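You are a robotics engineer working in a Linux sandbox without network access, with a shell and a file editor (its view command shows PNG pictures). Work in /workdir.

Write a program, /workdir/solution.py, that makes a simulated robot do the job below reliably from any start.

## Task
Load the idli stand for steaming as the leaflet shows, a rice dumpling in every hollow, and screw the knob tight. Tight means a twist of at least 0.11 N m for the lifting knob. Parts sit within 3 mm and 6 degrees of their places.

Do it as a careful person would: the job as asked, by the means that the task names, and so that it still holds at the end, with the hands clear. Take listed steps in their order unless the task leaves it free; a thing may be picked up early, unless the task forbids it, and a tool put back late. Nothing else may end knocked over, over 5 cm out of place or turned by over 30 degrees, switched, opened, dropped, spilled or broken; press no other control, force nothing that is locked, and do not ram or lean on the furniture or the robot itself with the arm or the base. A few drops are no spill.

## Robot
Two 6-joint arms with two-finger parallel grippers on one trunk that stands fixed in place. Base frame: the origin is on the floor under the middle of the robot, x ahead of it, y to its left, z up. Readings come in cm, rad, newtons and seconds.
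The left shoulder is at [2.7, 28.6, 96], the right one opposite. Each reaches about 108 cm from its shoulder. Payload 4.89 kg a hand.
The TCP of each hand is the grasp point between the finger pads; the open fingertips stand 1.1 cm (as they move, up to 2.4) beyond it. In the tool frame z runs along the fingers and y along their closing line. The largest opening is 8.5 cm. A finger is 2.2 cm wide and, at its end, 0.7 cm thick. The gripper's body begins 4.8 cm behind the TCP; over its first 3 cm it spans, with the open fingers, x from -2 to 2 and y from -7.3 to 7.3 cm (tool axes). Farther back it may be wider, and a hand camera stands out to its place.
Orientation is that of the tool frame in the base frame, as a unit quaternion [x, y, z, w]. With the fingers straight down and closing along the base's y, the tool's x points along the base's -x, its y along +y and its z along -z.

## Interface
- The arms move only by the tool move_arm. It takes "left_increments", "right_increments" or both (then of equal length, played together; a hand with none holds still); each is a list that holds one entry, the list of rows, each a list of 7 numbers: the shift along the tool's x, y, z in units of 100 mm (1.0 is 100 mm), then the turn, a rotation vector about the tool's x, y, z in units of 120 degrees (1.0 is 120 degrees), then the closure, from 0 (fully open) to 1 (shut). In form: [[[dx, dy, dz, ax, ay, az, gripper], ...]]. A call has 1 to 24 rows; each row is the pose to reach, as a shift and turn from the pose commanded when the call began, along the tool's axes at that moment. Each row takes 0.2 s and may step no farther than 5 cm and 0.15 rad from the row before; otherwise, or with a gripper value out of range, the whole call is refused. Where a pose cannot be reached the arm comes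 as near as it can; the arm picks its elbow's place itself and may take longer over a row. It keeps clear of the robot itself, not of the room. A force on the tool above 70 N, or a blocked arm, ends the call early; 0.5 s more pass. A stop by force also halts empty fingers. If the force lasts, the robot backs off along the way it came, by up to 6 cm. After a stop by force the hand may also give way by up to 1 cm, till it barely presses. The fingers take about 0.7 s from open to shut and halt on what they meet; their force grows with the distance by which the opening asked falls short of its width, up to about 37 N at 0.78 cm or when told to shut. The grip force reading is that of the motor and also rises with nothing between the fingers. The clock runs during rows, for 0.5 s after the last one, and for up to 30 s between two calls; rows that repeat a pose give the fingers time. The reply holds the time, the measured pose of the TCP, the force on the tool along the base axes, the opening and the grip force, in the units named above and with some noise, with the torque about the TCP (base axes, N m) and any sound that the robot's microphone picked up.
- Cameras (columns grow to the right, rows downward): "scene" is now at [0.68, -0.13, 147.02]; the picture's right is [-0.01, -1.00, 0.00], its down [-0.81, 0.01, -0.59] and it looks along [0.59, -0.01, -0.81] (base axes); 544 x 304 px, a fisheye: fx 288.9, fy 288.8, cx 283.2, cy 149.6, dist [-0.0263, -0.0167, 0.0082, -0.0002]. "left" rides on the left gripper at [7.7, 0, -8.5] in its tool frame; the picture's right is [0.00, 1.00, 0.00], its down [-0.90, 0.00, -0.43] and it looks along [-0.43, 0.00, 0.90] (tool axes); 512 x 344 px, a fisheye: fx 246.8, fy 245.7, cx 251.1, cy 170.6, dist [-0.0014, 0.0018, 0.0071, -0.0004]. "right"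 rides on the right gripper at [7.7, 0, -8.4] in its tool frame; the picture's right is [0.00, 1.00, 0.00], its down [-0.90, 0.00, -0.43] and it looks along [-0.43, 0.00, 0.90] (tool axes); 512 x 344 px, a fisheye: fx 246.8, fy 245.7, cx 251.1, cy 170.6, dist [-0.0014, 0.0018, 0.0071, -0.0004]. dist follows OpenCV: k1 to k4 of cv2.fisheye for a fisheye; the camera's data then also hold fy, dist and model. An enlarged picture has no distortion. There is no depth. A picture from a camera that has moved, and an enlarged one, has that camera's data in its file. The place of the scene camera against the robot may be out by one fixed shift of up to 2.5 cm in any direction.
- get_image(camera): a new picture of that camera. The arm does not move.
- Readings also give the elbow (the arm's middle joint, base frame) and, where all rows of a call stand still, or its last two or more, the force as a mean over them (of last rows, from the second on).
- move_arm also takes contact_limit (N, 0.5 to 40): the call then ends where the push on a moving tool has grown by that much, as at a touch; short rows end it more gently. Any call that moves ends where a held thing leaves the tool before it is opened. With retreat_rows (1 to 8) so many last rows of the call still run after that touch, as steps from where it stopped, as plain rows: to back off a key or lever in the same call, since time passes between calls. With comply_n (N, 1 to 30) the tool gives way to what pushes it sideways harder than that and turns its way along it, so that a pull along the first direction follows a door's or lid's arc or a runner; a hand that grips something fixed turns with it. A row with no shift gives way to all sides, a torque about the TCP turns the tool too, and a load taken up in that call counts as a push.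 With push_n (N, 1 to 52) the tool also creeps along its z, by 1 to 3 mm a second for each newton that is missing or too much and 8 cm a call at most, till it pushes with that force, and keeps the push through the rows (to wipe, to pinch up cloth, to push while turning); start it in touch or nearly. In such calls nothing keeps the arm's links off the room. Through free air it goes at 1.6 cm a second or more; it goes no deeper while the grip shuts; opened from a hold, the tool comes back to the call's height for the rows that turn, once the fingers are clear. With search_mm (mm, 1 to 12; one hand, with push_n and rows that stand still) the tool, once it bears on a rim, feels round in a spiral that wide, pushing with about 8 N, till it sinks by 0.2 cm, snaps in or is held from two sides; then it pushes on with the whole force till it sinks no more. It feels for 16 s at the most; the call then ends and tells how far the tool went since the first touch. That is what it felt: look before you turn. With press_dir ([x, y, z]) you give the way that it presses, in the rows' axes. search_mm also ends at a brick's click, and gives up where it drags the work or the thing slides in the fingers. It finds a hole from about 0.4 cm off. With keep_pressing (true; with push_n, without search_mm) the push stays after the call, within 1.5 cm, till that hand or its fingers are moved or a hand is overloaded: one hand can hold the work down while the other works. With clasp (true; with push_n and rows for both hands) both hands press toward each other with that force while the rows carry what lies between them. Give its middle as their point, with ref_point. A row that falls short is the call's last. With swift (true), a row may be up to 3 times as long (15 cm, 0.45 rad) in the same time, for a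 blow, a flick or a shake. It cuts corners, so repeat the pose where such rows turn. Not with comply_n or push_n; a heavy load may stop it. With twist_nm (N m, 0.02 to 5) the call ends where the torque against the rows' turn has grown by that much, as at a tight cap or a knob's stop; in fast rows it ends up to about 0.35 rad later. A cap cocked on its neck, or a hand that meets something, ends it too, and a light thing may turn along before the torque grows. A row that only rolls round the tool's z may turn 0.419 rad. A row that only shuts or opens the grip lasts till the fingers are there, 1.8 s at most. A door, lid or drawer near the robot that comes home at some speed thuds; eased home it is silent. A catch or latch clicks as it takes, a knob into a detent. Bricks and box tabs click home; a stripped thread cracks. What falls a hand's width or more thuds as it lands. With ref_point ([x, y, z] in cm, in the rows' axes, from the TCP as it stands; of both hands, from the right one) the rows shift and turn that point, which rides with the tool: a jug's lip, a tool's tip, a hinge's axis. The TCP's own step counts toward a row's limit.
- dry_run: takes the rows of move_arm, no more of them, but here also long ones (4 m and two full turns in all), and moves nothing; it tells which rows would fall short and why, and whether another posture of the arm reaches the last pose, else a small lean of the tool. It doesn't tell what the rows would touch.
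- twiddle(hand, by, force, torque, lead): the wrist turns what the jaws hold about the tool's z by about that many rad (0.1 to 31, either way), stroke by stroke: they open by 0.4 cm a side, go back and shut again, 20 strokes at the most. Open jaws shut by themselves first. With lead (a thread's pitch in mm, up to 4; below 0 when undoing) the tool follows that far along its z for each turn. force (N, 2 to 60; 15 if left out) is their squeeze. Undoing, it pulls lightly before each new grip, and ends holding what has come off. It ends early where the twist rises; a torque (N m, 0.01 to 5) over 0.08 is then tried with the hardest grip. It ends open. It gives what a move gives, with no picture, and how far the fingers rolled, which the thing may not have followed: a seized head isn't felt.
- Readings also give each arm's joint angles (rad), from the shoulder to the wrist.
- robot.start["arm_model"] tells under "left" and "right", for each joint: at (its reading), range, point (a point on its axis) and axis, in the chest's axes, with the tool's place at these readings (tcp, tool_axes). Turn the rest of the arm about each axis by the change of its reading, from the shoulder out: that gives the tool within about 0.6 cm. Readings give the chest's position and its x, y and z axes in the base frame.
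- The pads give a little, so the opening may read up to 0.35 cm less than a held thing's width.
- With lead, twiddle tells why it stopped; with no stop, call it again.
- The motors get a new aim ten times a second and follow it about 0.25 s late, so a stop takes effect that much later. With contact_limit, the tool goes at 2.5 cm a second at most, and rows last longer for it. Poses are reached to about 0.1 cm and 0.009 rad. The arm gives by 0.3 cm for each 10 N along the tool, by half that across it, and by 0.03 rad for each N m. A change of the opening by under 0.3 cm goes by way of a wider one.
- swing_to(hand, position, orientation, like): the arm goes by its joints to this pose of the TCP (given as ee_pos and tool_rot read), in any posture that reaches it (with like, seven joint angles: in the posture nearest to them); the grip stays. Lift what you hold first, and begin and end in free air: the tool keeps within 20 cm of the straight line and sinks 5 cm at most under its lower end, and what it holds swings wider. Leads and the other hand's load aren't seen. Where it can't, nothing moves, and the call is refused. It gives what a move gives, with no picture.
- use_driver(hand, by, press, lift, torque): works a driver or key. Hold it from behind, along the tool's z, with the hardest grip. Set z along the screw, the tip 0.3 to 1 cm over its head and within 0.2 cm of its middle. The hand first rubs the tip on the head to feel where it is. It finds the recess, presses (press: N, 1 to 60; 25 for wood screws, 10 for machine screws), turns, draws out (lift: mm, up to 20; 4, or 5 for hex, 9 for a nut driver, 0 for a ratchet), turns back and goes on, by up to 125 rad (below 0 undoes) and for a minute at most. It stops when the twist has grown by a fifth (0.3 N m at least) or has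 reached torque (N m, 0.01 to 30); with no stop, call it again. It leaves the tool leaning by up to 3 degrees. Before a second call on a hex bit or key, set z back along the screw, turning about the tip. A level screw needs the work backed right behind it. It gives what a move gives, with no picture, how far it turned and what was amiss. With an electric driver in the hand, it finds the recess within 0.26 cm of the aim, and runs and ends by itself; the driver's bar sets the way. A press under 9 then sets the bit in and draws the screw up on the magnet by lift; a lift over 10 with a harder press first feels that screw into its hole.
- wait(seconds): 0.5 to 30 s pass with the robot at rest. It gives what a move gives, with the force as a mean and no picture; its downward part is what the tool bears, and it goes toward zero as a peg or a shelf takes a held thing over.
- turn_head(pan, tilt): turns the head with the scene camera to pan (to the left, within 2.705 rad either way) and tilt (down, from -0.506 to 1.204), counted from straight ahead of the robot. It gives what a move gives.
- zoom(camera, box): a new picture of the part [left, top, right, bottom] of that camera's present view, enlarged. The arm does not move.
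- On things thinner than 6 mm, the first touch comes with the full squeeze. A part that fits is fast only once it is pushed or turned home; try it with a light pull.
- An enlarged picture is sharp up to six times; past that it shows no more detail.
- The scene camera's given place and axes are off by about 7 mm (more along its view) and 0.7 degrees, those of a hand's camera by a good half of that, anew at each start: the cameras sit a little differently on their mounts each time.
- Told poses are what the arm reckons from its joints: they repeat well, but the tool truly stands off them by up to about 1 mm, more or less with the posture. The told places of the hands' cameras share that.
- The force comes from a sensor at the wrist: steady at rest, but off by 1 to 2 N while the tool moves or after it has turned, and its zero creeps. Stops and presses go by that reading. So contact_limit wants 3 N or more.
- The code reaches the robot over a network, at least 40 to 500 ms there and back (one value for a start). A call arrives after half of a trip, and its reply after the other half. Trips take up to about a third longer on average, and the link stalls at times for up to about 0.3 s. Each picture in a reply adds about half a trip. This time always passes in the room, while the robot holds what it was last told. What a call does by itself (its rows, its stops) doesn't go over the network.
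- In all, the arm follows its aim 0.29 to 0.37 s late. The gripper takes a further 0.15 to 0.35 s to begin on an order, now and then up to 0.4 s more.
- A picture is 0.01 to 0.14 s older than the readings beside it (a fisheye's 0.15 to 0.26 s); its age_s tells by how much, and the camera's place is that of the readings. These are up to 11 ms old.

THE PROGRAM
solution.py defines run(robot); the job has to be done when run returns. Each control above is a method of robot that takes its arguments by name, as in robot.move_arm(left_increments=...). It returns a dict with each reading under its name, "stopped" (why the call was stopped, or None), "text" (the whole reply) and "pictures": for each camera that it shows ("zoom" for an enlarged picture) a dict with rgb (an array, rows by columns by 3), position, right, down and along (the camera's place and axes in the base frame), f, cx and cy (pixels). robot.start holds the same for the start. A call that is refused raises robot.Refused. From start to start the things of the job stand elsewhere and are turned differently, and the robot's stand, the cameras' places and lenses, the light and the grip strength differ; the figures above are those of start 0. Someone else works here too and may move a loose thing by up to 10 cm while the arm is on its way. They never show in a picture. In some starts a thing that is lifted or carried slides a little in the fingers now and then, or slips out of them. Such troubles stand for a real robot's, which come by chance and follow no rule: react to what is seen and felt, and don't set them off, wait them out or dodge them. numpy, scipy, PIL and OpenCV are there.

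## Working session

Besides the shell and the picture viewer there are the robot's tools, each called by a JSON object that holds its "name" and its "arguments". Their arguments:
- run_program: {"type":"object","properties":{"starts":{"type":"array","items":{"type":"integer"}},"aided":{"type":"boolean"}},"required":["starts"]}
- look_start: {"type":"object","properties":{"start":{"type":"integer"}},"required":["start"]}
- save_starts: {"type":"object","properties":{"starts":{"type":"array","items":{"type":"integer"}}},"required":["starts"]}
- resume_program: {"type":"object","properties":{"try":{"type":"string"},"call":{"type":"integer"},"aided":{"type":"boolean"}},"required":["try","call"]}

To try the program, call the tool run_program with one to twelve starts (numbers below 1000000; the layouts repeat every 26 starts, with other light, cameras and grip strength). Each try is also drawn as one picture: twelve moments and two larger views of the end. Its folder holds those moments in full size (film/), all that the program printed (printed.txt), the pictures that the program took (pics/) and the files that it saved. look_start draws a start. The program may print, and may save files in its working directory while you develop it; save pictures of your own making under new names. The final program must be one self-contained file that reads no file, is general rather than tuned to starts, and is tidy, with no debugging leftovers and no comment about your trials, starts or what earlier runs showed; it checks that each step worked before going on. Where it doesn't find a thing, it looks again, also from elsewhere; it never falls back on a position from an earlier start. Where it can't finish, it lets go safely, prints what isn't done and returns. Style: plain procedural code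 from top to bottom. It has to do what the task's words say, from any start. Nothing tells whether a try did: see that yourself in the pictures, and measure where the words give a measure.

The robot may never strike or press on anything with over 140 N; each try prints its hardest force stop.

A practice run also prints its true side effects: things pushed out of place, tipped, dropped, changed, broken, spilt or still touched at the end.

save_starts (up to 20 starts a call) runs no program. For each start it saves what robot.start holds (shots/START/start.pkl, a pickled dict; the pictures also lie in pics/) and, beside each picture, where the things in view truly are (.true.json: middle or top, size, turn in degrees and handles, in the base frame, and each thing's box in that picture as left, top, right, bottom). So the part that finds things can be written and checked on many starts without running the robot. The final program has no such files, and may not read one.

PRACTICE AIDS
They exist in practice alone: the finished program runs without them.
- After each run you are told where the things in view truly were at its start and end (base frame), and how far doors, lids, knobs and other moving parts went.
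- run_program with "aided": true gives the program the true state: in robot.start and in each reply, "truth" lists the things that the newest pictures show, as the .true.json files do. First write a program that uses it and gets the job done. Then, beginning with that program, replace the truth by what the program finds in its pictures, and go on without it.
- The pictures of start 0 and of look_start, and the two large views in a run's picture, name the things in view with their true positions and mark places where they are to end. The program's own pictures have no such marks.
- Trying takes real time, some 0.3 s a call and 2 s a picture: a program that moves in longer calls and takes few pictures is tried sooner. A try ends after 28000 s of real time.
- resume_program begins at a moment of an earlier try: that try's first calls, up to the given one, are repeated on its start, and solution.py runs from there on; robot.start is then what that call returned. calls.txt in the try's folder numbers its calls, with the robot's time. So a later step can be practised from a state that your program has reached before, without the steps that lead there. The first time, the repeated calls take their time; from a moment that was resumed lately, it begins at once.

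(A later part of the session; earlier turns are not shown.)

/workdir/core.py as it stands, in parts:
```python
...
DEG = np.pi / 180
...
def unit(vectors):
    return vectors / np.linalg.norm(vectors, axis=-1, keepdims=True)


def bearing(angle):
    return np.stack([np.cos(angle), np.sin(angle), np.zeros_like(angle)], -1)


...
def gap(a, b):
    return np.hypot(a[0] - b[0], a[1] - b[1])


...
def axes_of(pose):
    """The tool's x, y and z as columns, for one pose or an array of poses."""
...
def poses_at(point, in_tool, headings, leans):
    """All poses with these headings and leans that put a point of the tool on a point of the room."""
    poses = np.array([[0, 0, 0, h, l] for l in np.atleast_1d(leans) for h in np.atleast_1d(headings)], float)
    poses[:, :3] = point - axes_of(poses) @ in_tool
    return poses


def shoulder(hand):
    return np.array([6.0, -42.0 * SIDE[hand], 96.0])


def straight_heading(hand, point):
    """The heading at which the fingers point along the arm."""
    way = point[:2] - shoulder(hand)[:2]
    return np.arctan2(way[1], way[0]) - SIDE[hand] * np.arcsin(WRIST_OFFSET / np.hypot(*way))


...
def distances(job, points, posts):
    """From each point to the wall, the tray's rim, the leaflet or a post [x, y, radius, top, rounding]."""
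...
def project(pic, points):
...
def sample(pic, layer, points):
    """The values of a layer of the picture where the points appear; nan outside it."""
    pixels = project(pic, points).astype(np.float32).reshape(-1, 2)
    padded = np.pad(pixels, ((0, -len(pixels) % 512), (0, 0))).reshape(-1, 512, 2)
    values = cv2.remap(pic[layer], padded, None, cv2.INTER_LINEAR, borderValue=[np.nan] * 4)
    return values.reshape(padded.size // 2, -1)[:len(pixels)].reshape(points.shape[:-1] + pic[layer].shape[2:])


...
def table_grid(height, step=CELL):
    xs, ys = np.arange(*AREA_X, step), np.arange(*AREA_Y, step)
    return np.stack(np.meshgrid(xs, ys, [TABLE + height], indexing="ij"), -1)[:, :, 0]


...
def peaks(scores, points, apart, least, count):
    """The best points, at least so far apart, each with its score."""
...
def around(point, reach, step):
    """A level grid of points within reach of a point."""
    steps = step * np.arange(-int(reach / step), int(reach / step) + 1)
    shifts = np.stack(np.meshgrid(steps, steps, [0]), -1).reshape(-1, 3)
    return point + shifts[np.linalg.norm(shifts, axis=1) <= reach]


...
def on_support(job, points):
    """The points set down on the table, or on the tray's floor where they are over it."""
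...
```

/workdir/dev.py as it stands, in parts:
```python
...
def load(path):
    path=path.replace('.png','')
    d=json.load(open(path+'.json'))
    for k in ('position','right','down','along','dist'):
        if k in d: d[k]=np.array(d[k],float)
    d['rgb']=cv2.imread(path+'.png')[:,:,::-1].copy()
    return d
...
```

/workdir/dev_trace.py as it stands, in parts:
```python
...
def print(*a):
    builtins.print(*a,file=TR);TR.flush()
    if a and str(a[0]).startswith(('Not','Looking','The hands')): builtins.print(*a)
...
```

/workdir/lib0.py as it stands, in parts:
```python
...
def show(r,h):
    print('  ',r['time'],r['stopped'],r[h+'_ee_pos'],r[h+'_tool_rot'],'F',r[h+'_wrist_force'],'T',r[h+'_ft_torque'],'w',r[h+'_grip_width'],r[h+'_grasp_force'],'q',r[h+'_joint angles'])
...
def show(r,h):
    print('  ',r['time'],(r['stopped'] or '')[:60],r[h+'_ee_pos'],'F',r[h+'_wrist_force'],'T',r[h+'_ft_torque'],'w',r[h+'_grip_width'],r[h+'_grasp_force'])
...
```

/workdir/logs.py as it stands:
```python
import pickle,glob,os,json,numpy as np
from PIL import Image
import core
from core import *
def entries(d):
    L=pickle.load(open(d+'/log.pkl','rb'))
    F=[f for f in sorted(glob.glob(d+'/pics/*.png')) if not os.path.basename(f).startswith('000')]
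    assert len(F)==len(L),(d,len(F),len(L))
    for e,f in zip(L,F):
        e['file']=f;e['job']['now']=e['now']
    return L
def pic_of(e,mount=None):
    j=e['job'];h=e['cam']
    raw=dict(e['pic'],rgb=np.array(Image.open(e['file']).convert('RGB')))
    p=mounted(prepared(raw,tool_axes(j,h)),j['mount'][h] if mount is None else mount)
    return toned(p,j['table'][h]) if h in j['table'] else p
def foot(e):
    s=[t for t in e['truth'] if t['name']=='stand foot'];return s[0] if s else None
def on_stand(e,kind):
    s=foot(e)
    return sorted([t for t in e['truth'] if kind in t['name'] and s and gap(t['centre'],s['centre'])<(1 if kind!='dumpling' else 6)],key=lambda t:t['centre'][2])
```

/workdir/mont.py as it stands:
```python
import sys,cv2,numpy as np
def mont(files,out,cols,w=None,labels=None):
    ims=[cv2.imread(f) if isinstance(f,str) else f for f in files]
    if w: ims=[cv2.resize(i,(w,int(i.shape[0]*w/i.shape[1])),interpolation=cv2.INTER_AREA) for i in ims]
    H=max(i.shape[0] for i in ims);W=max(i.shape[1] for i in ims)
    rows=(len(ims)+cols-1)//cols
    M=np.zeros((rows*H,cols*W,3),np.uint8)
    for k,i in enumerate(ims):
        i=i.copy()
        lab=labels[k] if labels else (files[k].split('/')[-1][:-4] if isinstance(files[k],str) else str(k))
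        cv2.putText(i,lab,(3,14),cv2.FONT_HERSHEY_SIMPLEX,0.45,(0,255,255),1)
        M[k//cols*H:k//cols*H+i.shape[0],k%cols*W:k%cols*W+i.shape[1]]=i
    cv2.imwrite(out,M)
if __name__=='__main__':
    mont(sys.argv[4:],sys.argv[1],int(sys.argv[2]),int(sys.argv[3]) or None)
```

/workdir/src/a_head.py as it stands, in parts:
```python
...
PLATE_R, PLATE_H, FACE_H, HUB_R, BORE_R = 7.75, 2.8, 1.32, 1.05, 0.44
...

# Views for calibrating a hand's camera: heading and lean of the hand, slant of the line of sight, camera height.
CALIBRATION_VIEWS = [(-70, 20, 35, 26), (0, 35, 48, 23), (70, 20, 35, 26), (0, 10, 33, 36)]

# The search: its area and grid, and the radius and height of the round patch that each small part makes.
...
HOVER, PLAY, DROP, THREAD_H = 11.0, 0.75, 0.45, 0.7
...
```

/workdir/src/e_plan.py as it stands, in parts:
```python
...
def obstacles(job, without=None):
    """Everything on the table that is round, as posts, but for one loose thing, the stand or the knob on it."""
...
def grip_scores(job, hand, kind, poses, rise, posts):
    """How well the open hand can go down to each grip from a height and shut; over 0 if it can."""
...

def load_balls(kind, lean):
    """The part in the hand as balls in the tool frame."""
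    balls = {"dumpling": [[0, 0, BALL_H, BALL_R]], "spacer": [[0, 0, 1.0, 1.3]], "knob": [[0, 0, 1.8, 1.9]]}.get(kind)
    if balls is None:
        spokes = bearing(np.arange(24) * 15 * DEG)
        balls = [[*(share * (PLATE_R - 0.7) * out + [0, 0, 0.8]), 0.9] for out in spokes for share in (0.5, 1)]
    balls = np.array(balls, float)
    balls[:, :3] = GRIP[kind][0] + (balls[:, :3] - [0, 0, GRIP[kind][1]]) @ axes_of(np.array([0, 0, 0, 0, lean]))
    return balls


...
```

View /tmp/knob.png

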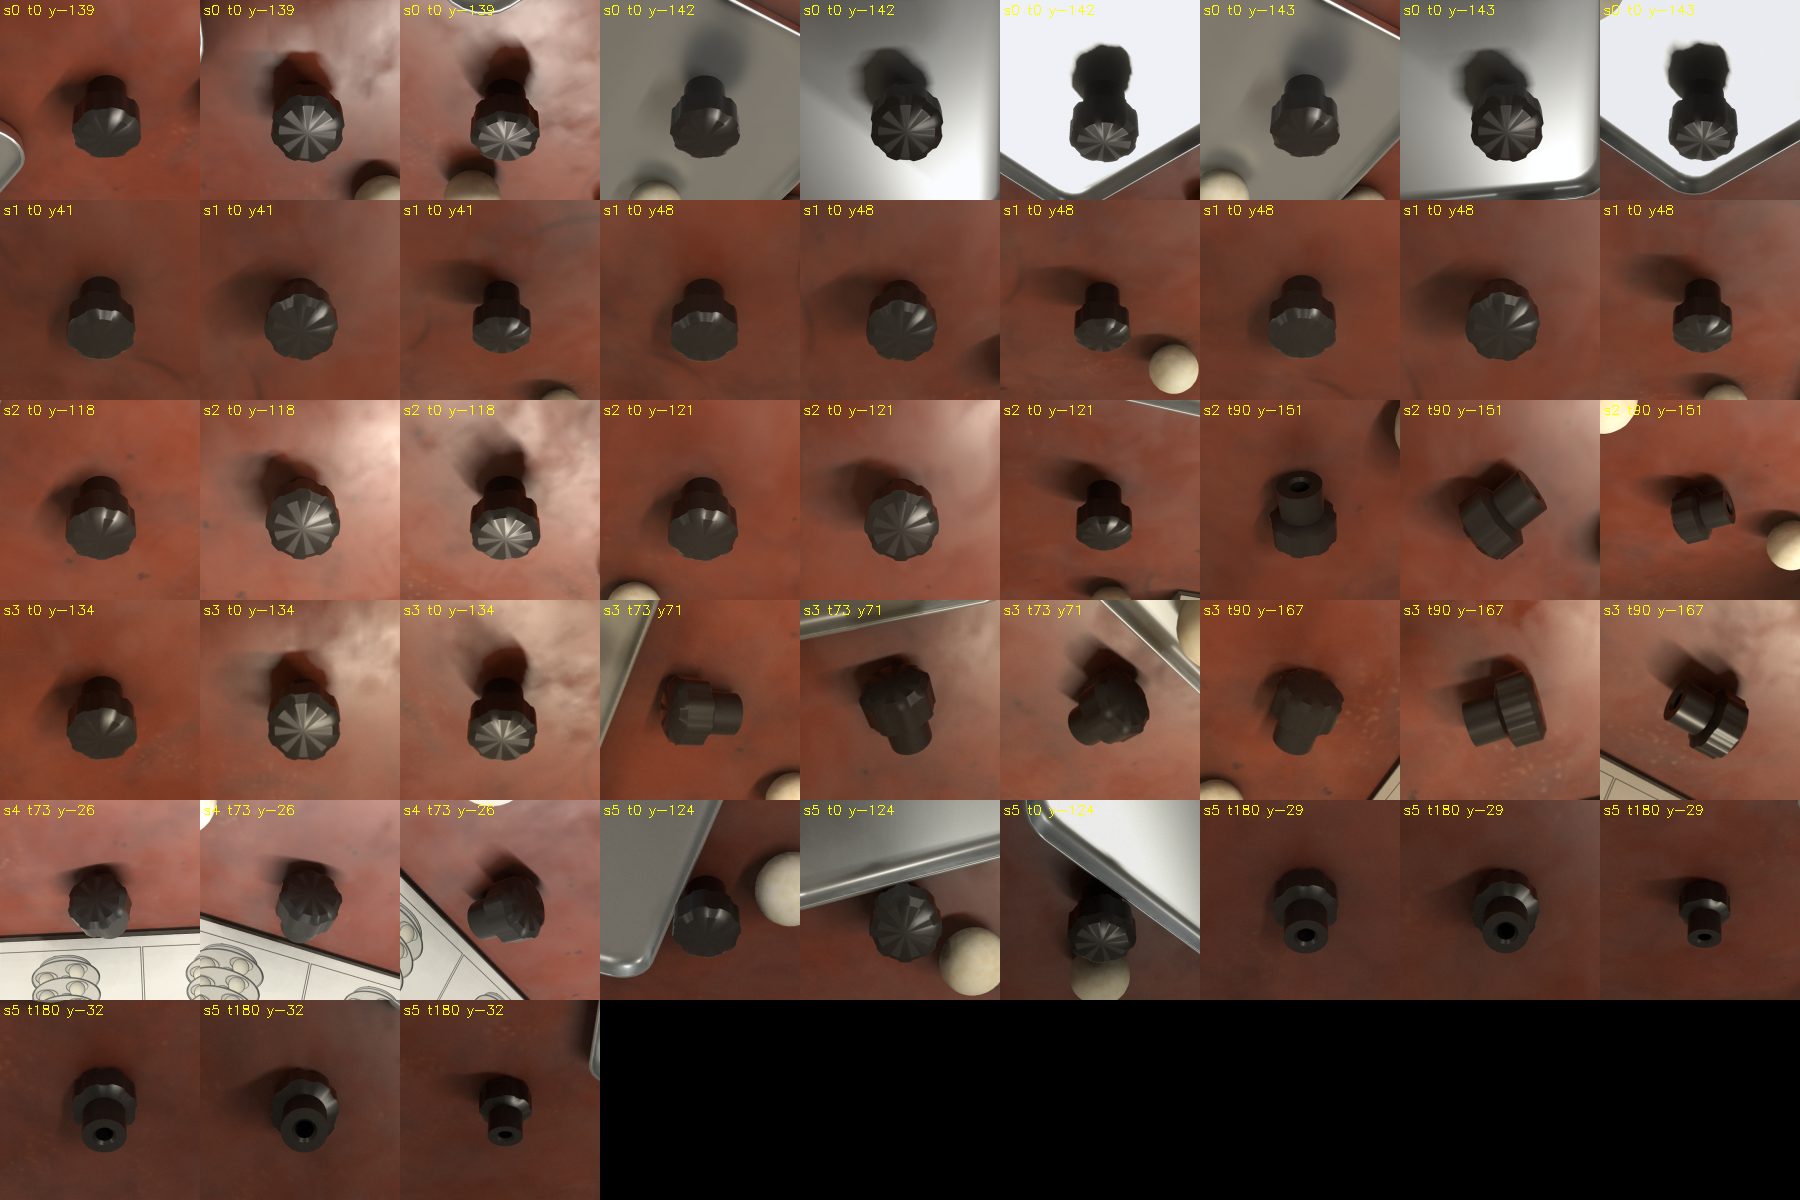

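View /tmp/spacer.png

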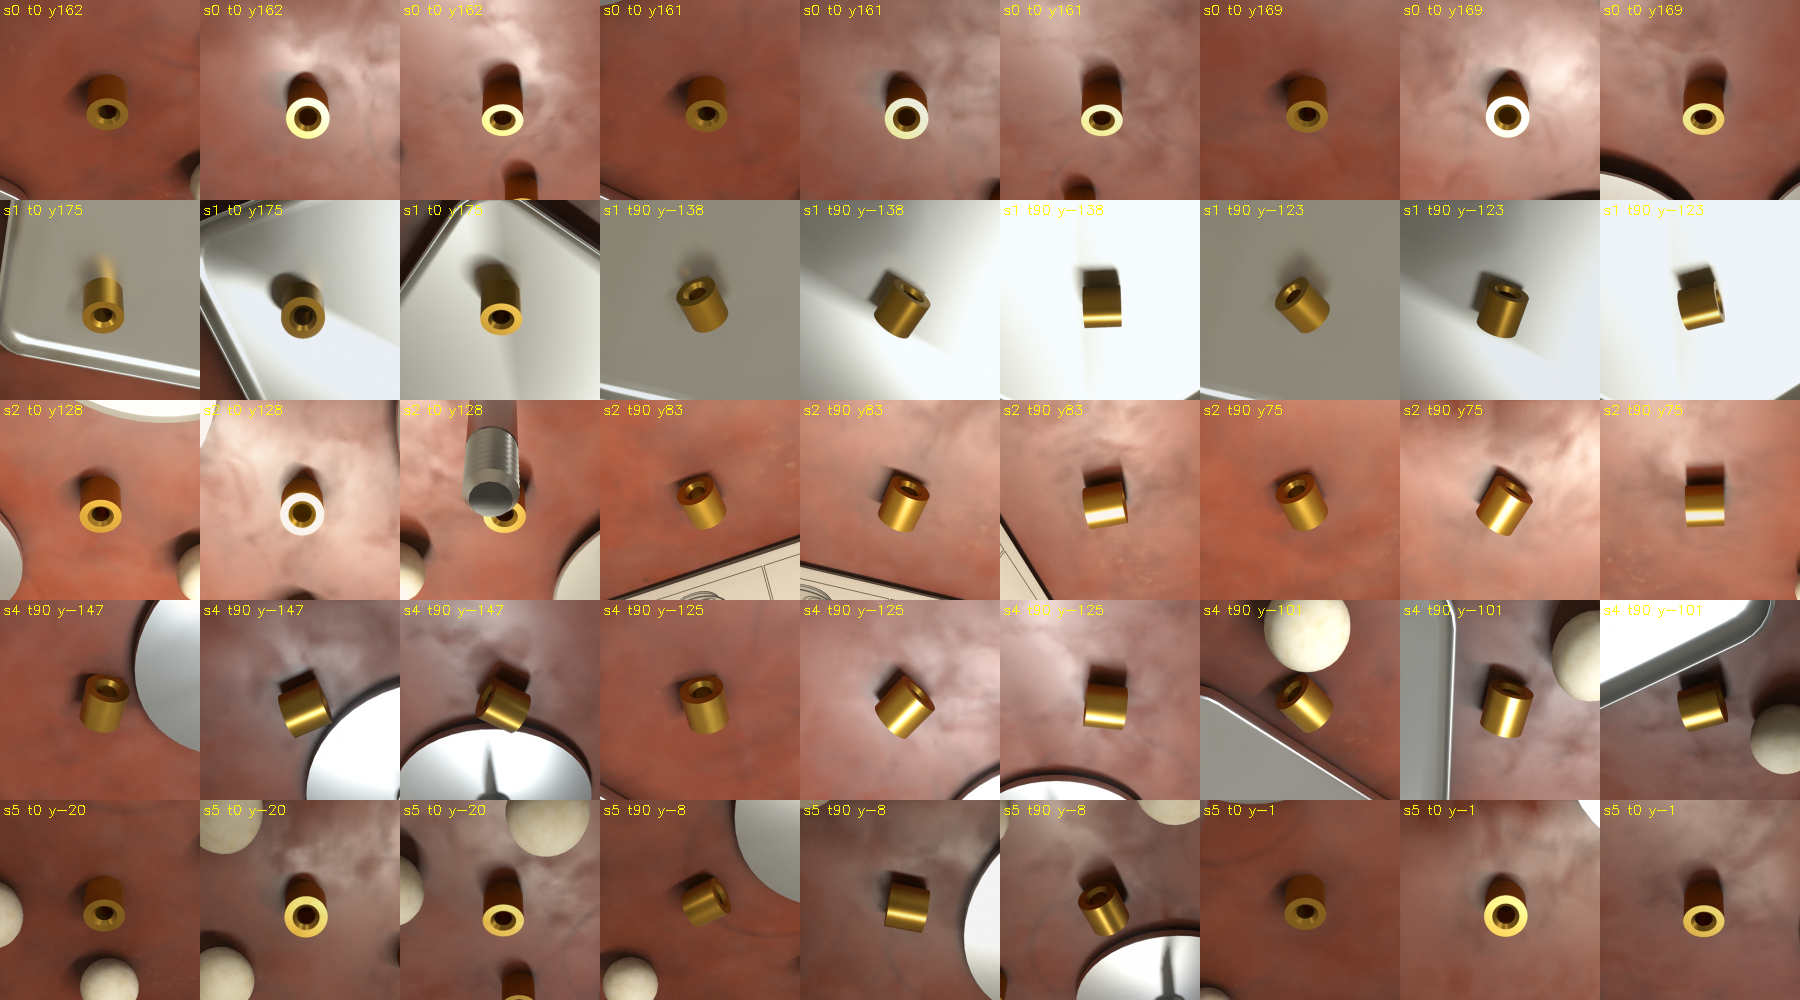

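```bash
cd /workdir
cat > t_lie.py <<'EOF'
import sys,time
from logs import *
from mont import mont
DRUMS = {"spacer": [(1.05, -0.95, 0.95)], "knob": [(1.0, -1.75, 0.2), (1.64, 0.2, 1.5)]}
RESTS = {"spacer": [(0, 0.95), (90, 1.0)], "knob": [(0, 1.75), (73, 1.5), (90, 1.65), (180, 1.75)]}
BEHIND={'spacer':0.05,'knob':-4}
def drum_edges(kind, axis, sight):
    across = unit(np.cross(axis, sight))
    angles = np.linspace(0, 2 * np.pi, 20, endpoint=False)[:, None]
    out = np.cos(angles) * across + np.sin(angles) * np.cross(axis, across)
    points, tangents = [], []
    for radius, low, high in DRUMS[kind]:
        count=max(int(3*(high-low)*np.linalg.norm(np.cross(axis,sight))),1)
        side = np.linspace(low, high, count+2)[1:-1, None] * axis
        points += [low * axis + radius * out, high * axis + radius * out, side + radius * across, side - radius * across]
        tangents += [np.cross(axis, out)] * 2 + [np.tile(axis, (2*count, 1))]
    points, tangents = np.concatenate(points), np.concatenate(tangents)
    rays = points[:, None] - np.arange(BEHIND[kind], 4, 0.1)[:, None] * sight
    along, off = rays @ axis, np.linalg.norm(np.cross(rays, axis), axis=-1)
    hidden = np.any([(off < radius - 0.03) & (along > low) & (along < high) for radius, low, high in DRUMS[kind]], (0, 2))
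    return points[~hidden], unit(np.cross(tangents, sight))[~hidden]
def lie(pics,kind,bases,W=0.12,CAP=1.5):
    res=[]
    for tilt,height in RESTS[kind]:
        for yaw in np.arange(0,360 if kind=='knob' else 180,10) if 0<tilt<180 else [0]:
            axis=np.sin(tilt*DEG)*bearing(yaw*DEG)+[0,0,np.cos(tilt*DEG)]
            centres=bases+[0,0,height];sc=0
            for pic in pics:
                pts,ways=drum_edges(kind,axis,unit(centres.mean(0)-pic['position']))
                a,b=[np.sqrt(sample(pic,'rgb',centres[:,None]+pts+s*ways)) for s in (-W,W)]
                sc=sc+np.nan_to_num(np.minimum(np.linalg.norm(a-b,axis=2)/CAP,1)).mean(1)/len(pics)
            res.append((sc.max(),tilt,yaw,centres[np.argmax(sc)],axis))
    return sorted(res,key=lambda r:-r[0])
def data(runs):
    for d in runs:
        Z=[e for e in entries(d) if e['tag']=='zoomed']
        for i in range(0,len(Z),3):
            es=Z[i:i+3];th=es[0]['job']['things'][-1];kind=th['kind']
            t=min([t for e in es for t in e['truth'] if kind in t['name']],key=lambda t:gap(t['centre'],th['base']))
            yield d,kind,es,th,t
if __name__=='__main__':
    W,CAP=float(sys.argv[1]),float(sys.argv[2]);ims=[]
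    rng=np.random.default_rng(0)
    for d,kind,es,th,t in data(sorted(glob.glob('runs/024_*'))):
        pics=[pic_of(e) for e in es];t0=time.time()
        r=lie(pics,kind,on_support(es[0]['job'],around(th['base']+[*rng.uniform(-.7,.7,2),0],1.8,0.18)),W,CAP)
        b=r[0];o=[x for x in r if np.abs(x[4]@b[4]) <0.8 or (kind=='knob' and x[4]@b[4]<0)][0]
        print(d[-1],kind,'true',t['tilt'],t['yaw'],'-> %d yaw %d sc %.2f err %.2f | next %d yaw %d %.2f  %.1fs'%(b[1],b[2],b[0],gap(b[3],t['centre']),o[1],o[2],o[0],time.time()-t0),'' if b[1]==t['tilt'] else 'XXXX')
        if t['tilt']:
          for pic in pics:
            im=pic['rgb'][...,::-1].astype(np.uint8).copy()
            for u,v in project(pic,b[3]+drum_edges(kind,b[4],unit(b[3]-pic['position']))[0]): cv2.circle(im,(int(u),int(v)),3,(0,255,0),-1)
            ims.append(im[64:448,64:448])
    mont(ims,'/tmp/show.png',9,200)
EOF
python3 t_lie.py 0.12 1.5
```

```text
0 knob true 0 -139.0 -> 0 yaw 0 sc 0.88 err 0.22 | next 180 yaw 0 0.78  0.9s 
0 knob true 0 -142.0 -> 0 yaw 0 sc 0.87 err 0.24 | next 90 yaw 290 0.63  0.8s 
0 knob true 0 -143.0 -> 0 yaw 0 sc 0.89 err 0.23 | next 90 yaw 290 0.63  1.0s 
0 spacer true 0 162.0 -> 0 yaw 0 sc 0.93 err 0.35 | next 90 yaw 140 0.81  0.2s 
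0 spacer true 0 161.0 -> 0 yaw 0 sc 0.94 err 0.35 | next 90 yaw 60 0.80  0.3s 
0 spacer true 0 169.0 -> 0 yaw 0 sc 0.94 err 0.22 | next 90 yaw 60 0.83  0.2s 
1 knob true 0 41.0 -> 0 yaw 0 sc 0.84 err 0.12 | next 180 yaw 0 0.62  1.0s 
1 knob true 0 48.0 -> 0 yaw 0 sc 0.93 err 0.17 | next 90 yaw 350 0.66  1.0s 
1 knob true 0 48.0 -> 0 yaw 0 sc 0.90 err 0.07 | next 90 yaw 0 0.61  1.1s 
1 spacer true 0 175.0 -> 0 yaw 0 sc 0.88 err 0.11 | next 90 yaw 10 0.81  0.3s 
1 spacer true 90 -138.0 -> 90 yaw 130 sc 0.95 err 0.06 | next 0 yaw 0 0.83  0.2s 
1 spacer true 90 -123.0 -> 90 yaw 150 sc 0.95 err 0.06 | next 0 yaw 0 0.83  0.2s 
2 knob true 0 -118.0 -> 0 yaw 0 sc 0.86 err 0.20 | next 180 yaw 0 0.77  1.0s 
2 knob true 0 -121.0 -> 0 yaw 0 sc 0.90 err 0.14 | next 73 yaw 240 0.66  1.1s 
2 knob true 90 -151.0 -> 90 yaw 300 sc 0.87 err 0.23 | next 90 yaw 130 0.70  1.1s 
2 spacer true 0 128.0 -> 0 yaw 0 sc 0.92 err 0.10 | next 90 yaw 0 0.78  0.3s 
2 spacer true 90 83.0 -> 90 yaw 170 sc 0.98 err 0.20 | next 0 yaw 0 0.88  0.3s 
2 spacer true 90 75.0 -> 90 yaw 160 sc 0.97 err 0.17 | next 0 yaw 0 0.89  0.3s 
3 knob true 0 -134.0 -> 0 yaw 0 sc 0.90 err 0.02 | next 180 yaw 0 0.74  1.3s 
3 knob true 73 71.0 -> 73 yaw 190 sc 0.79 err 0.25 | next 180 yaw 0 0.72  1.4s 
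3 knob true 90 -167.0 -> 90 yaw 100 sc 0.83 err 0.15 | next 73 yaw 330 0.74  0.9s 
4 knob true 73 -26.0 -> 73 yaw 190 sc 0.86 err 0.19 | next 180 yaw 0 0.79  0.9s 
4 spacer true 90 -147.0 -> 90 yaw 120 sc 0.95 err 0.19 | next 0 yaw 0 0.90  0.3s 
4 spacer true 90 -125.0 -> 90 yaw 140 sc 0.95 err 0.17 | next 0 yaw 0 0.90  0.2s 
4 spacer true 90 -101.0 -> 90 yaw 170 sc 0.96 err 0.29 | next 0 yaw 0 0.91  0.3s 
5 knob true 0 -124.0 -> 0 yaw 0 sc 0.87 err 0.28 | next 90 yaw 280 0.74  1.1s 
5 knob true 180 -29.0 -> 180 yaw 0 sc 0.74 err 0.20 | next 73 yaw 160 0.72  1.1s 
5 knob true 180 -32.0 -> 180 yaw 0 sc 0.82 err 0.14 | next 73 yaw 170 0.71  1.1s 
5 spacer true 0 -20.0 -> 0 yaw 0 sc 0.95 err 0.26 | next 90 yaw 80 0.81  0.3s 
5 spacer true 90 -8.0 -> 90 yaw 80 sc 0.96 err 0.32 | next 0 yaw 0 0.94  0.3s 
5 spacer true 0 -1.0 -> 0 yaw 0 sc 0.95 err 0.30 | next 90 yaw 60 0.82  0.2s 
```

View /tmp/show.png

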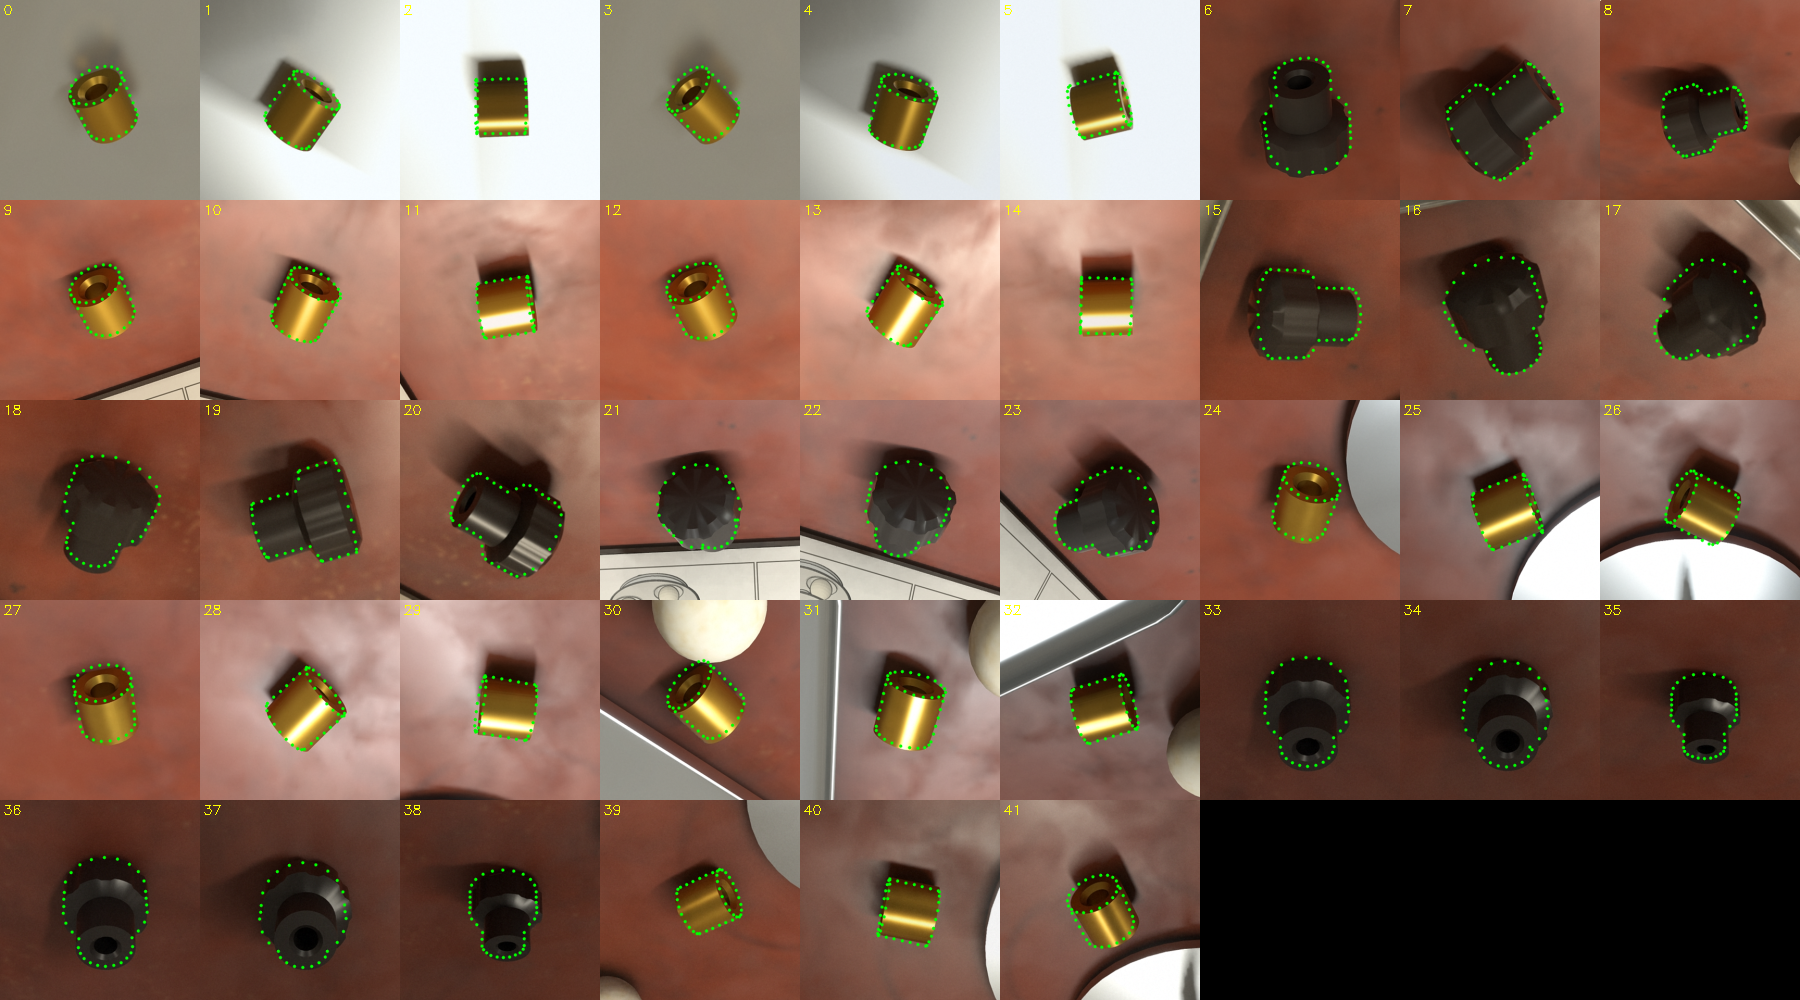

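```bash
cd /workdir && cat > t_lie2.py <<'EOF'
import t_lie
from t_lie import *
D=[(d,kind,[pic_of(e) for e in es],es,th,t) for d,kind,es,th,t in data(sorted(glob.glob('runs/024_*')))]
for x in D:
    for p in x[2]:
        for k in list(p):
            if k not in('rgb','position','axes','dist','focal','centre'): del p[k]
def test(kind,W,CAP,step):
    rng=np.random.default_rng(0);m=[];s=[];er=[]
    for d,k,pics,es,th,t in D:
        if k!=kind: continue
        r=lie(pics,kind,on_support(es[0]['job'],around(th['base']+[*rng.uniform(-.3,.3,2),0],1.1,step)),W,CAP)
        b=[x for x in r if x[1]==t['tilt']][0];o=[x for x in r if np.abs(x[4]@b[4]) <0.8 or (kind=='knob' and x[4]@b[4]<0)][0]
        m.append(b[0]/o[0]);s.append(b[0]);er.append(gap(b[3],t['centre']))
    print(kind,W,CAP,step,'ratio',np.sort(m)[:5].round(2),'score %.2f..%.2f err %.2f'%(min(s),max(s),max(er)),flush=True)
for W,CAP,step in [(0.12,3,.18),(0.08,2,.12),(0.06,1.5,.12),(0.06,3,.1)]: test('spacer',W,CAP,step)
for dr in ([(1.0,-1.75,0.2),(1.64,0.2,1.5)],[(1.03,-1.8,0.15),(1.66,0.15,1.45),(1.2,1.45,1.75)],[(1.0,-1.78,0.2),(1.64,0.2,1.45),(1.3,1.45,1.7)],[(1.0,-1.78,0.1),(1.64,0.1,1.6)]):
    DRUMS['knob']=dr;print(dr)
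    for W,CAP,step in [(0.12,1.5,.18),(0.08,1.5,.12),(0.12,3,.12)]: test('knob',W,CAP,step)
EOF
python3 t_lie2.py
```

```text
spacer 0.12 3 0.18 ratio [1.08 1.1  1.1  1.14 1.15] score 0.80..0.91 err 0.31
spacer 0.08 2 0.12 ratio [1.07 1.1  1.12 1.14 1.14] score 0.74..0.92 err 0.37
spacer 0.06 1.5 0.12 ratio [1.02 1.08 1.08 1.09 1.1 ] score 0.70..0.91 err 0.40
spacer 0.06 3 0.1 ratio [1.07 1.14 1.16 1.19 1.21] score 0.59..0.78 err 0.41
[(1.0, -1.75, 0.2), (1.64, 0.2, 1.5)]
knob 0.12 1.5 0.18 ratio [1.02 1.09 1.1  1.1  1.12] score 0.74..0.93 err 0.40
knob 0.08 1.5 0.12 ratio [1.06 1.09 1.1  1.11 1.15] score 0.67..0.85 err 0.25
knob 0.12 3 0.12 ratio [1.01 1.06 1.07 1.07 1.17] score 0.58..0.82 err 0.26
[(1.03, -1.8, 0.15), (1.66, 0.15, 1.45), (1.2, 1.45, 1.75)]
knob 0.12 1.5 0.18 ratio [1.09 1.1  1.13 1.13 1.15] score 0.79..0.93 err 0.32
knob 0.08 1.5 0.12 ratio [1.1  1.11 1.14 1.19 1.21] score 0.71..0.82 err 0.35
knob 0.12 3 0.12 ratio [1.07 1.15 1.16 1.2  1.21] score 0.63..0.83 err 0.31
[(1.0, -1.78, 0.2), (1.64, 0.2, 1.45), (1.3, 1.45, 1.7)]
knob 0.12 1.5 0.18 ratio [1.02 1.07 1.08 1.1  1.1 ] score 0.75..0.89 err 0.38
knob 0.08 1.5 0.12 ratio [1.03 1.08 1.11 1.12 1.15] score 0.66..0.82 err 0.35
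knob 0.12 3 0.12 ratio [1.01 1.04 1.06 1.17 1.18] score 0.58..0.80 err 0.36
[(1.0, -1.78, 0.1), (1.64, 0.1, 1.6)]
knob 0.12 1.5 0.18 ratio [1.11 1.11 1.13 1.15 1.15] score 0.80..0.97 err 0.38
knob 0.08 1.5 0.12 ratio [1.08 1.1  1.1  1.15 1.22] score 0.68..0.92 err 0.25
knob 0.12 3 0.12 ratio [1.08 1.09 1.13 1.15 1.22] score 0.62..0.90 err 0.29
```

```bash
cd /workdir && grep -h "fit_mount" runs/024_start*/trace.txt runs/019_start{0,1,4}/trace.txt runs/018_start5/trace.txt | cut -c1-150; cat > /tmp/e.py <<'EOF'
import sys;sys.path.insert(0,'/workdir')
from t_lie import *
for d,kind,es,th,t in data(['runs/024_start0','runs/024_start5','runs/024_start4']):
    if kind!='spacer': continue
    pics=[pic_of(e) for e in es]
    out=[]
    for p in [pics]+[[p] for p in pics]:
        b=lie(p,kind,on_support(es[0]['job'],around(th['base'],0.8,0.08)),.08,3)[0];out.append((b[3]-t['centre'])[:2].round(2))
    print(d,t['centre'],t['tilt'],out)
EOF
python3 /tmp/e.py
```

```text
  29.3 #17 fit_mount [ 73.2 -17.4  74. ] -> [ 0.41  0.14 -0.8   0.   -0.    0.  ] [ 73.07 -17.24  74.  ] 0.76
  26.0 #15 fit_mount [ 90.2 -10.8  74. ] -> [ 0.19 -0.12 -0.88 -0.    0.01  0.  ] [ 90.07 -11.25  74.  ] 0.79
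  25.1 #15 fit_mount [76.2 -8.  74. ] -> [-0.38 -0.03 -0.53  0.01 -0.    0.  ] [76.94 -8.04 74.  ] 0.72
  23.8 #15 fit_mount [ 78.6 -16.4  74. ] -> [ 0.    0.29 -0.65 -0.    0.    0.  ] [ 78.31 -16.37  74.  ] 0.79
  28.4 #17 fit_mount [86.62 -7.7  74.  ] -> [-0.21  0.07  0.19 -0.    0.    0.01] [86.68 -7.82 74.  ] 0.76
  27.1 #15 fit_mount [ 85.8 -14.   74. ] -> [ 0.21 -0.22 -1.22 -0.   -0.   -0.  ] [ 86.18 -14.38  74.  ] 0.80
  25.0 #15 fit_mount [ 78.2 -12.4  74. ] -> [ 0.47  0.15 -0.9  -0.   -0.    0.01] [ 78.28 -12.69  74.  ] 0.76
  72.8 #40 fit_mount [ 78.28 -12.69  74.  ] -> [-0.34  0.35 -0.14  0.   -0.    0.01] [ 78.21 -12.81  74.  ] 0.71
  25.8 #15 fit_mount [ 90.2 -10.8  74. ] -> [ 0.23 -0.09 -0.99 -0.    0.01  0.01] [ 90.06 -11.27  74.  ] 0.81
 108.6 #56 fit_mount [ 87.01 -10.36  74.  ] -> [ 0.21 -0.33 -1.03  0.    0.   -0.  ] [ 86.91 -10.49  74.  ] 0.80
  23.8 #15 fit_mount [80.2 -6.  74. ] -> [-0.27  0.    0.34 -0.    0.    0.01] [80.92 -6.46 74.  ] 0.79
  68.3 #40 fit_mount [80.92 -6.46 74.  ] -> [-0.25 -0.2  -0.28 -0.   -0.   -0.01] [81.   -6.54 74.  ] 0.80
runs/024_start0 [87.4, -22.8, 74.9] 0 [array([0.16, 0.32]), array([0.24, 0.16]), array([0.16, 0.24]), array([0.08, 0.4 ])]
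runs/024_start0 [84.5, -22.4, 74.9] 0 [array([0.16, 0.32]), array([0.32, 0.08]), array([0.16, 0.32]), array([0.08, 0.32])]
runs/024_start0 [83.7, -7.7, 74.9] 0 [array([0.  , 0.32]), array([0.24, 0.16]), array([0.08, 0.32]), array([0.  , 0.32])]
runs/024_start5 [92.1, -28.0, 74.9] 0 [array([0.08, 0.24]), array([0.24, 0.08]), array([0.16, 0.24]), array([0.08, 0.32])]
runs/024_start5 [85.6, -23.7, 75.0] 90 [array([0.08, 0.24]), array([0.16, 0.24]), array([0.08, 0.24]), array([0.  , 0.32])]
runs/024_start5 [95.2, -21.8, 74.9] 0 [array([0.  , 0.32]), array([0.16, 0.08]), array([0.08, 0.24]), array([0. , 0.4])]
runs/024_start4 [82.9, -14.6, 75.0] 90 [array([0.  , 0.16]), array([0.08, 0.08]), array([0.  , 0.16]), array([0.  , 0.16])]
runs/024_start4 [78.9, -17.0, 75.0] 90 [array([0.  , 0.16]), array([0.08, 0.08]), array([0.  , 0.24]), array([-0.48, -0.56])]
runs/024_start4 [71.7, -23.2, 75.0] 90 [array([0.  , 0.24]), array([0.08, 0.16]), array([0.  , 0.24]), array([0.  , 0.24])]grep: runs/018_start5/trace.txt: No such file or directory
```

```bash
cd /workdir && python3 - <<'EOF'
import re
s=open('t_lie2.py').read()
s=s[:s.index('for W,CAP,step in [(0.12,3')]
exec(s)
DRUMS['knob']=[(1.0,-1.78,0.1),(1.64,0.1,1.6)]
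for r in (0.44,0.6):
    DRUMS['spacer']=[(1.05,-.95,.95),(r,-.95,.95)]
    for W,CAP,step in [(0.1,2.5,.15)]: test('spacer',W,CAP,step)
DRUMS['spacer']=[(1.05,-.95,.95)];test('spacer',.1,2.5,.15)
BEHIND['spacer']=-4;test('spacer',.1,2.5,.15)
test('knob',.1,2.5,.15)
BEHIND['knob']=.05;test('knob',.1,2.5,.15)
DRUMS['knob']+=[(0.4,-1.78,0)];test('knob',.1,2.5,.15)
EOF
```

```text
spacer 0.1 2.5 0.15 ratio [1.18 1.18 1.2  1.22 1.22] score 0.79..0.90 err 0.36
spacer 0.1 2.5 0.15 ratio [1.14 1.16 1.17 1.18 1.24] score 0.79..0.89 err 0.36
spacer 0.1 2.5 0.15 ratio [1.1  1.11 1.12 1.13 1.13] score 0.78..0.92 err 0.36
spacer 0.1 2.5 0.15 ratio [1.09 1.11 1.13 1.13 1.14] score 0.78..0.94 err 0.36
knob 0.1 2.5 0.15 ratio [1.11 1.13 1.16 1.19 1.25] score 0.64..0.90 err 0.32
knob 0.1 2.5 0.15 ratio [1.07 1.13 1.25 1.26 1.3 ] score 0.56..0.86 err 0.32
knob 0.1 2.5 0.15 ratio [1.06 1.08 1.21 1.31 1.31] score 0.56..0.86 err 0.32
```

```bash
cd /workdir && cp -r src /tmp/src_v23 && python3 - <<'EOF'
def rep(f,a,b):
    s=open('src/'+f).read();assert s.count(a)==1,(f,a,s.count(a));open('src/'+f,'w').write(s.replace(a,b))
rep('a_head.py','''# Views for calibrating a hand's camera: heading and lean of the hand, slant of the line of sight, camera height.
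CALIBRATION_VIEWS = [(-70, 20, 35, 26), (0, 35, 48, 23), (70, 20, 35, 26), (0, 10, 33, 36)]
''','''# The parts that can fall over, as cylinders about their middles (radius, from, to), and their tilts and heights at rest.
DRUMS = {"spacer": [(HUB_R, -0.95, 0.95), (BORE_R, -0.95, 0.95)], "knob": [(1.0, -1.78, 0.1), (1.64, 0.1, 1.6)]}
RESTS = {"spacer": [(0, 0.95), (90, 1.0)], "knob": [(0, 1.75), (73, 1.5), (90, 1.65), (180, 1.75)]}

# Views from several sides: heading and lean of the hand, slant of the line of sight, camera height.
CALIBRATION_VIEWS = [(-70, 20, 35, 26), (0, 35, 48, 23), (70, 20, 35, 26), (0, 10, 33, 36)]
CLOSE_VIEWS = [(-55, 25, 38, 20), (0, 15, 22, 22), (55, 25, 38, 20)]
''')
open('src/c_see.py','a').write('''

def drum_edges(kind, axis, sight):
    """The visible edges of a tilted part about its middle, and the ways across them. The black knob shows no inner ones."""
    across, points, tangents = unit(np.cross(axis, sight)), [], []
    angles = np.linspace(0, 2 * np.pi, 20, endpoint=False)[:, None]
    out = np.cos(angles) * across + np.sin(angles) * np.cross(axis, across)
    for radius, low, high in DRUMS[kind]:
        count = max(int(3 * (high - low) * np.linalg.norm(np.cross(axis, sight))), 1)
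        line = np.linspace(low, high, count + 2)[1:-1, None] * axis
        points += [low * axis + radius * out, high * axis + radius * out, line + radius * across, line - radius * across]
        tangents += [np.cross(axis, out), np.cross(axis, out), np.tile(axis, (2 * count, 1))]
    points, tangents = np.concatenate(points), np.concatenate(tangents)
    rays = points[:, None] - np.arange(-4 if kind == "knob" else 0.05, 4, 0.1)[:, None] * sight
    along, off = rays @ axis, np.linalg.norm(np.cross(rays, axis), axis=-1)
    hidden = np.any([(off < radius - 0.03) & (along > low) & (along < high) for radius, low, high in DRUMS[kind]], (0, 2))
    return points[~hidden], unit(np.cross(tangents, sight))[~hidden]


def resting_pose(pics, kind, bases):
    """The quality, the place under the middle and the axis of the way of resting that fits the pictures best."""
    found = []
    for tilt, height in RESTS[kind]:
        for yaw in np.arange(0, 360 if tilt % 180 else 1, 6) * DEG:
            axis, scores = np.sin(tilt * DEG) * bearing(yaw) + [0, 0, np.cos(tilt * DEG)], 0
            centres = bases + [0, 0, height]
            for pic in pics:
                points, ways = drum_edges(kind, axis, unit(centres.mean(0) - pic["position"]))
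                inner, outer = [np.sqrt(sample(pic, "rgb", centres[:, None] + points + step * ways)) for step in (-0.1, 0.1)]
                scores += np.nan_to_num(np.minimum(np.linalg.norm(outer - inner, axis=2) / 2.5, 1)).mean(1) / len(pics)
            found.append((scores.max(), bases[np.argmax(scores)], axis))
    return max(found, key=lambda pose: pose[0])
''')
rep('e_plan.py','''def load_balls(kind, lean):''','''def low_poses(hand, spot, step):
    """Poses of many headings and leans with the fingertips' lowest corner just over a spot of the table."""
    headings = step * (np.round(straight_heading(hand, spot) / (step * DEG)) + np.arange(-150 // step, 150 // step + 1))
    poses = poses_at(spot, np.array([0, 0, 2.3]), headings * DEG, np.arange(-60, 51, 5) * DEG)
    poses[:, 2] += 0.2 + 1.1 * np.abs(np.sin(poses[:, 4]))
    return poses


def plan_righting(job, hand, thing, axis):
    """The score and the grips for putting a fallen part upright on a free spot, or else for laying it there."""
    kind, posts, spots = thing["kind"], obstacles(job, thing), on_support(job, table_grid(0, 1.0))
    spots = spots[(spots[..., 0] > 64) & (spots[..., 0] < 90) & (spots[..., 1] < 20)]
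    merits = np.minimum(distances(job, spots, posts), 9) - 0.15 * np.hypot(*(spots - shoulder(hand))[:, :2].T)
    picks = low_poses(hand, thing["base"], 6)
    picks = picks[np.abs(np.abs(axes_of(picks)[..., 1] @ axis) - 0.5) > 0.452]
    puts = np.vstack([low_poses(hand, spot, 15) for spot, _ in peaks(merits + 20, spots, 9, 0, 3)])
    a, b = [grip_scores(job, hand, kind, poses, HOVER, posts)
            - 0.15 * np.abs(poses[:, 3] - straight_heading(hand, thing["base"])) - 0.3 * poses[:, 4] ** 2
            for poses in (picks, puts)]
    upward = (axis @ axes_of(picks)) @ axes_of(puts)[:, 2].T
    tilt = np.arccos(np.clip(upward if kind == "knob" else np.abs(upward), -1, 1))
    scores = np.minimum(a, 4 * a)[:, None] + np.minimum(b, 8 * b) - np.minimum(4 * tilt, 1.5 + 2 * np.abs(tilt - np.pi / 2))
    pick, put = np.unravel_index(np.argmax(scores), scores.shape)
    return scores[pick, put], picks[pick], puts[put]


def load_balls(kind, lean):''')
EOF
sed -n 1,200p src/e_plan.py | grep -n "def " ; python3 - <<'EOF'
import pickle
s=pickle.load(open('/workdir/shots/0/start.pkl','rb')) if __import__('os').path.exists('/workdir/shots/0/start.pkl') else None
for j in s['arm_model']['right']['joints'] if 'joints' in s['arm_model']['right'] else []: print(j)
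print(s['arm_model']['right'].keys())
EOF
```

```text
3:def next_part(job):
14:def used(job, kind):
19:def seat(job):
25:def top_plate(job):
29:def handy_yaw(job):
35:def part_posts(kind, base):
41:def obstacles(job, without=None):
56:def opening_for(kind):
60:def grip_poses(kind, base, headings, leans):
64:def grip_scores(job, hand, kind, poses, rise, posts):
77:def rate_grips(job, hand, kind, base, rise, leans, posts):
85:def rise_over_rod(kind, base):
90:def plan_transfer(job, hand, kind, thing, target, turn=None):
107:def low_poses(hand, spot, step):
115:def plan_righting(job, hand, thing, axis):
133:def load_balls(kind, lean):
144:def plan_way(job, hand, start, goal, balls, posts):
161:def stand_spot(job):
dict_keys(['at', 'range', 'point', 'axis', 'slides', 'tcp', 'tool_axes'])
```

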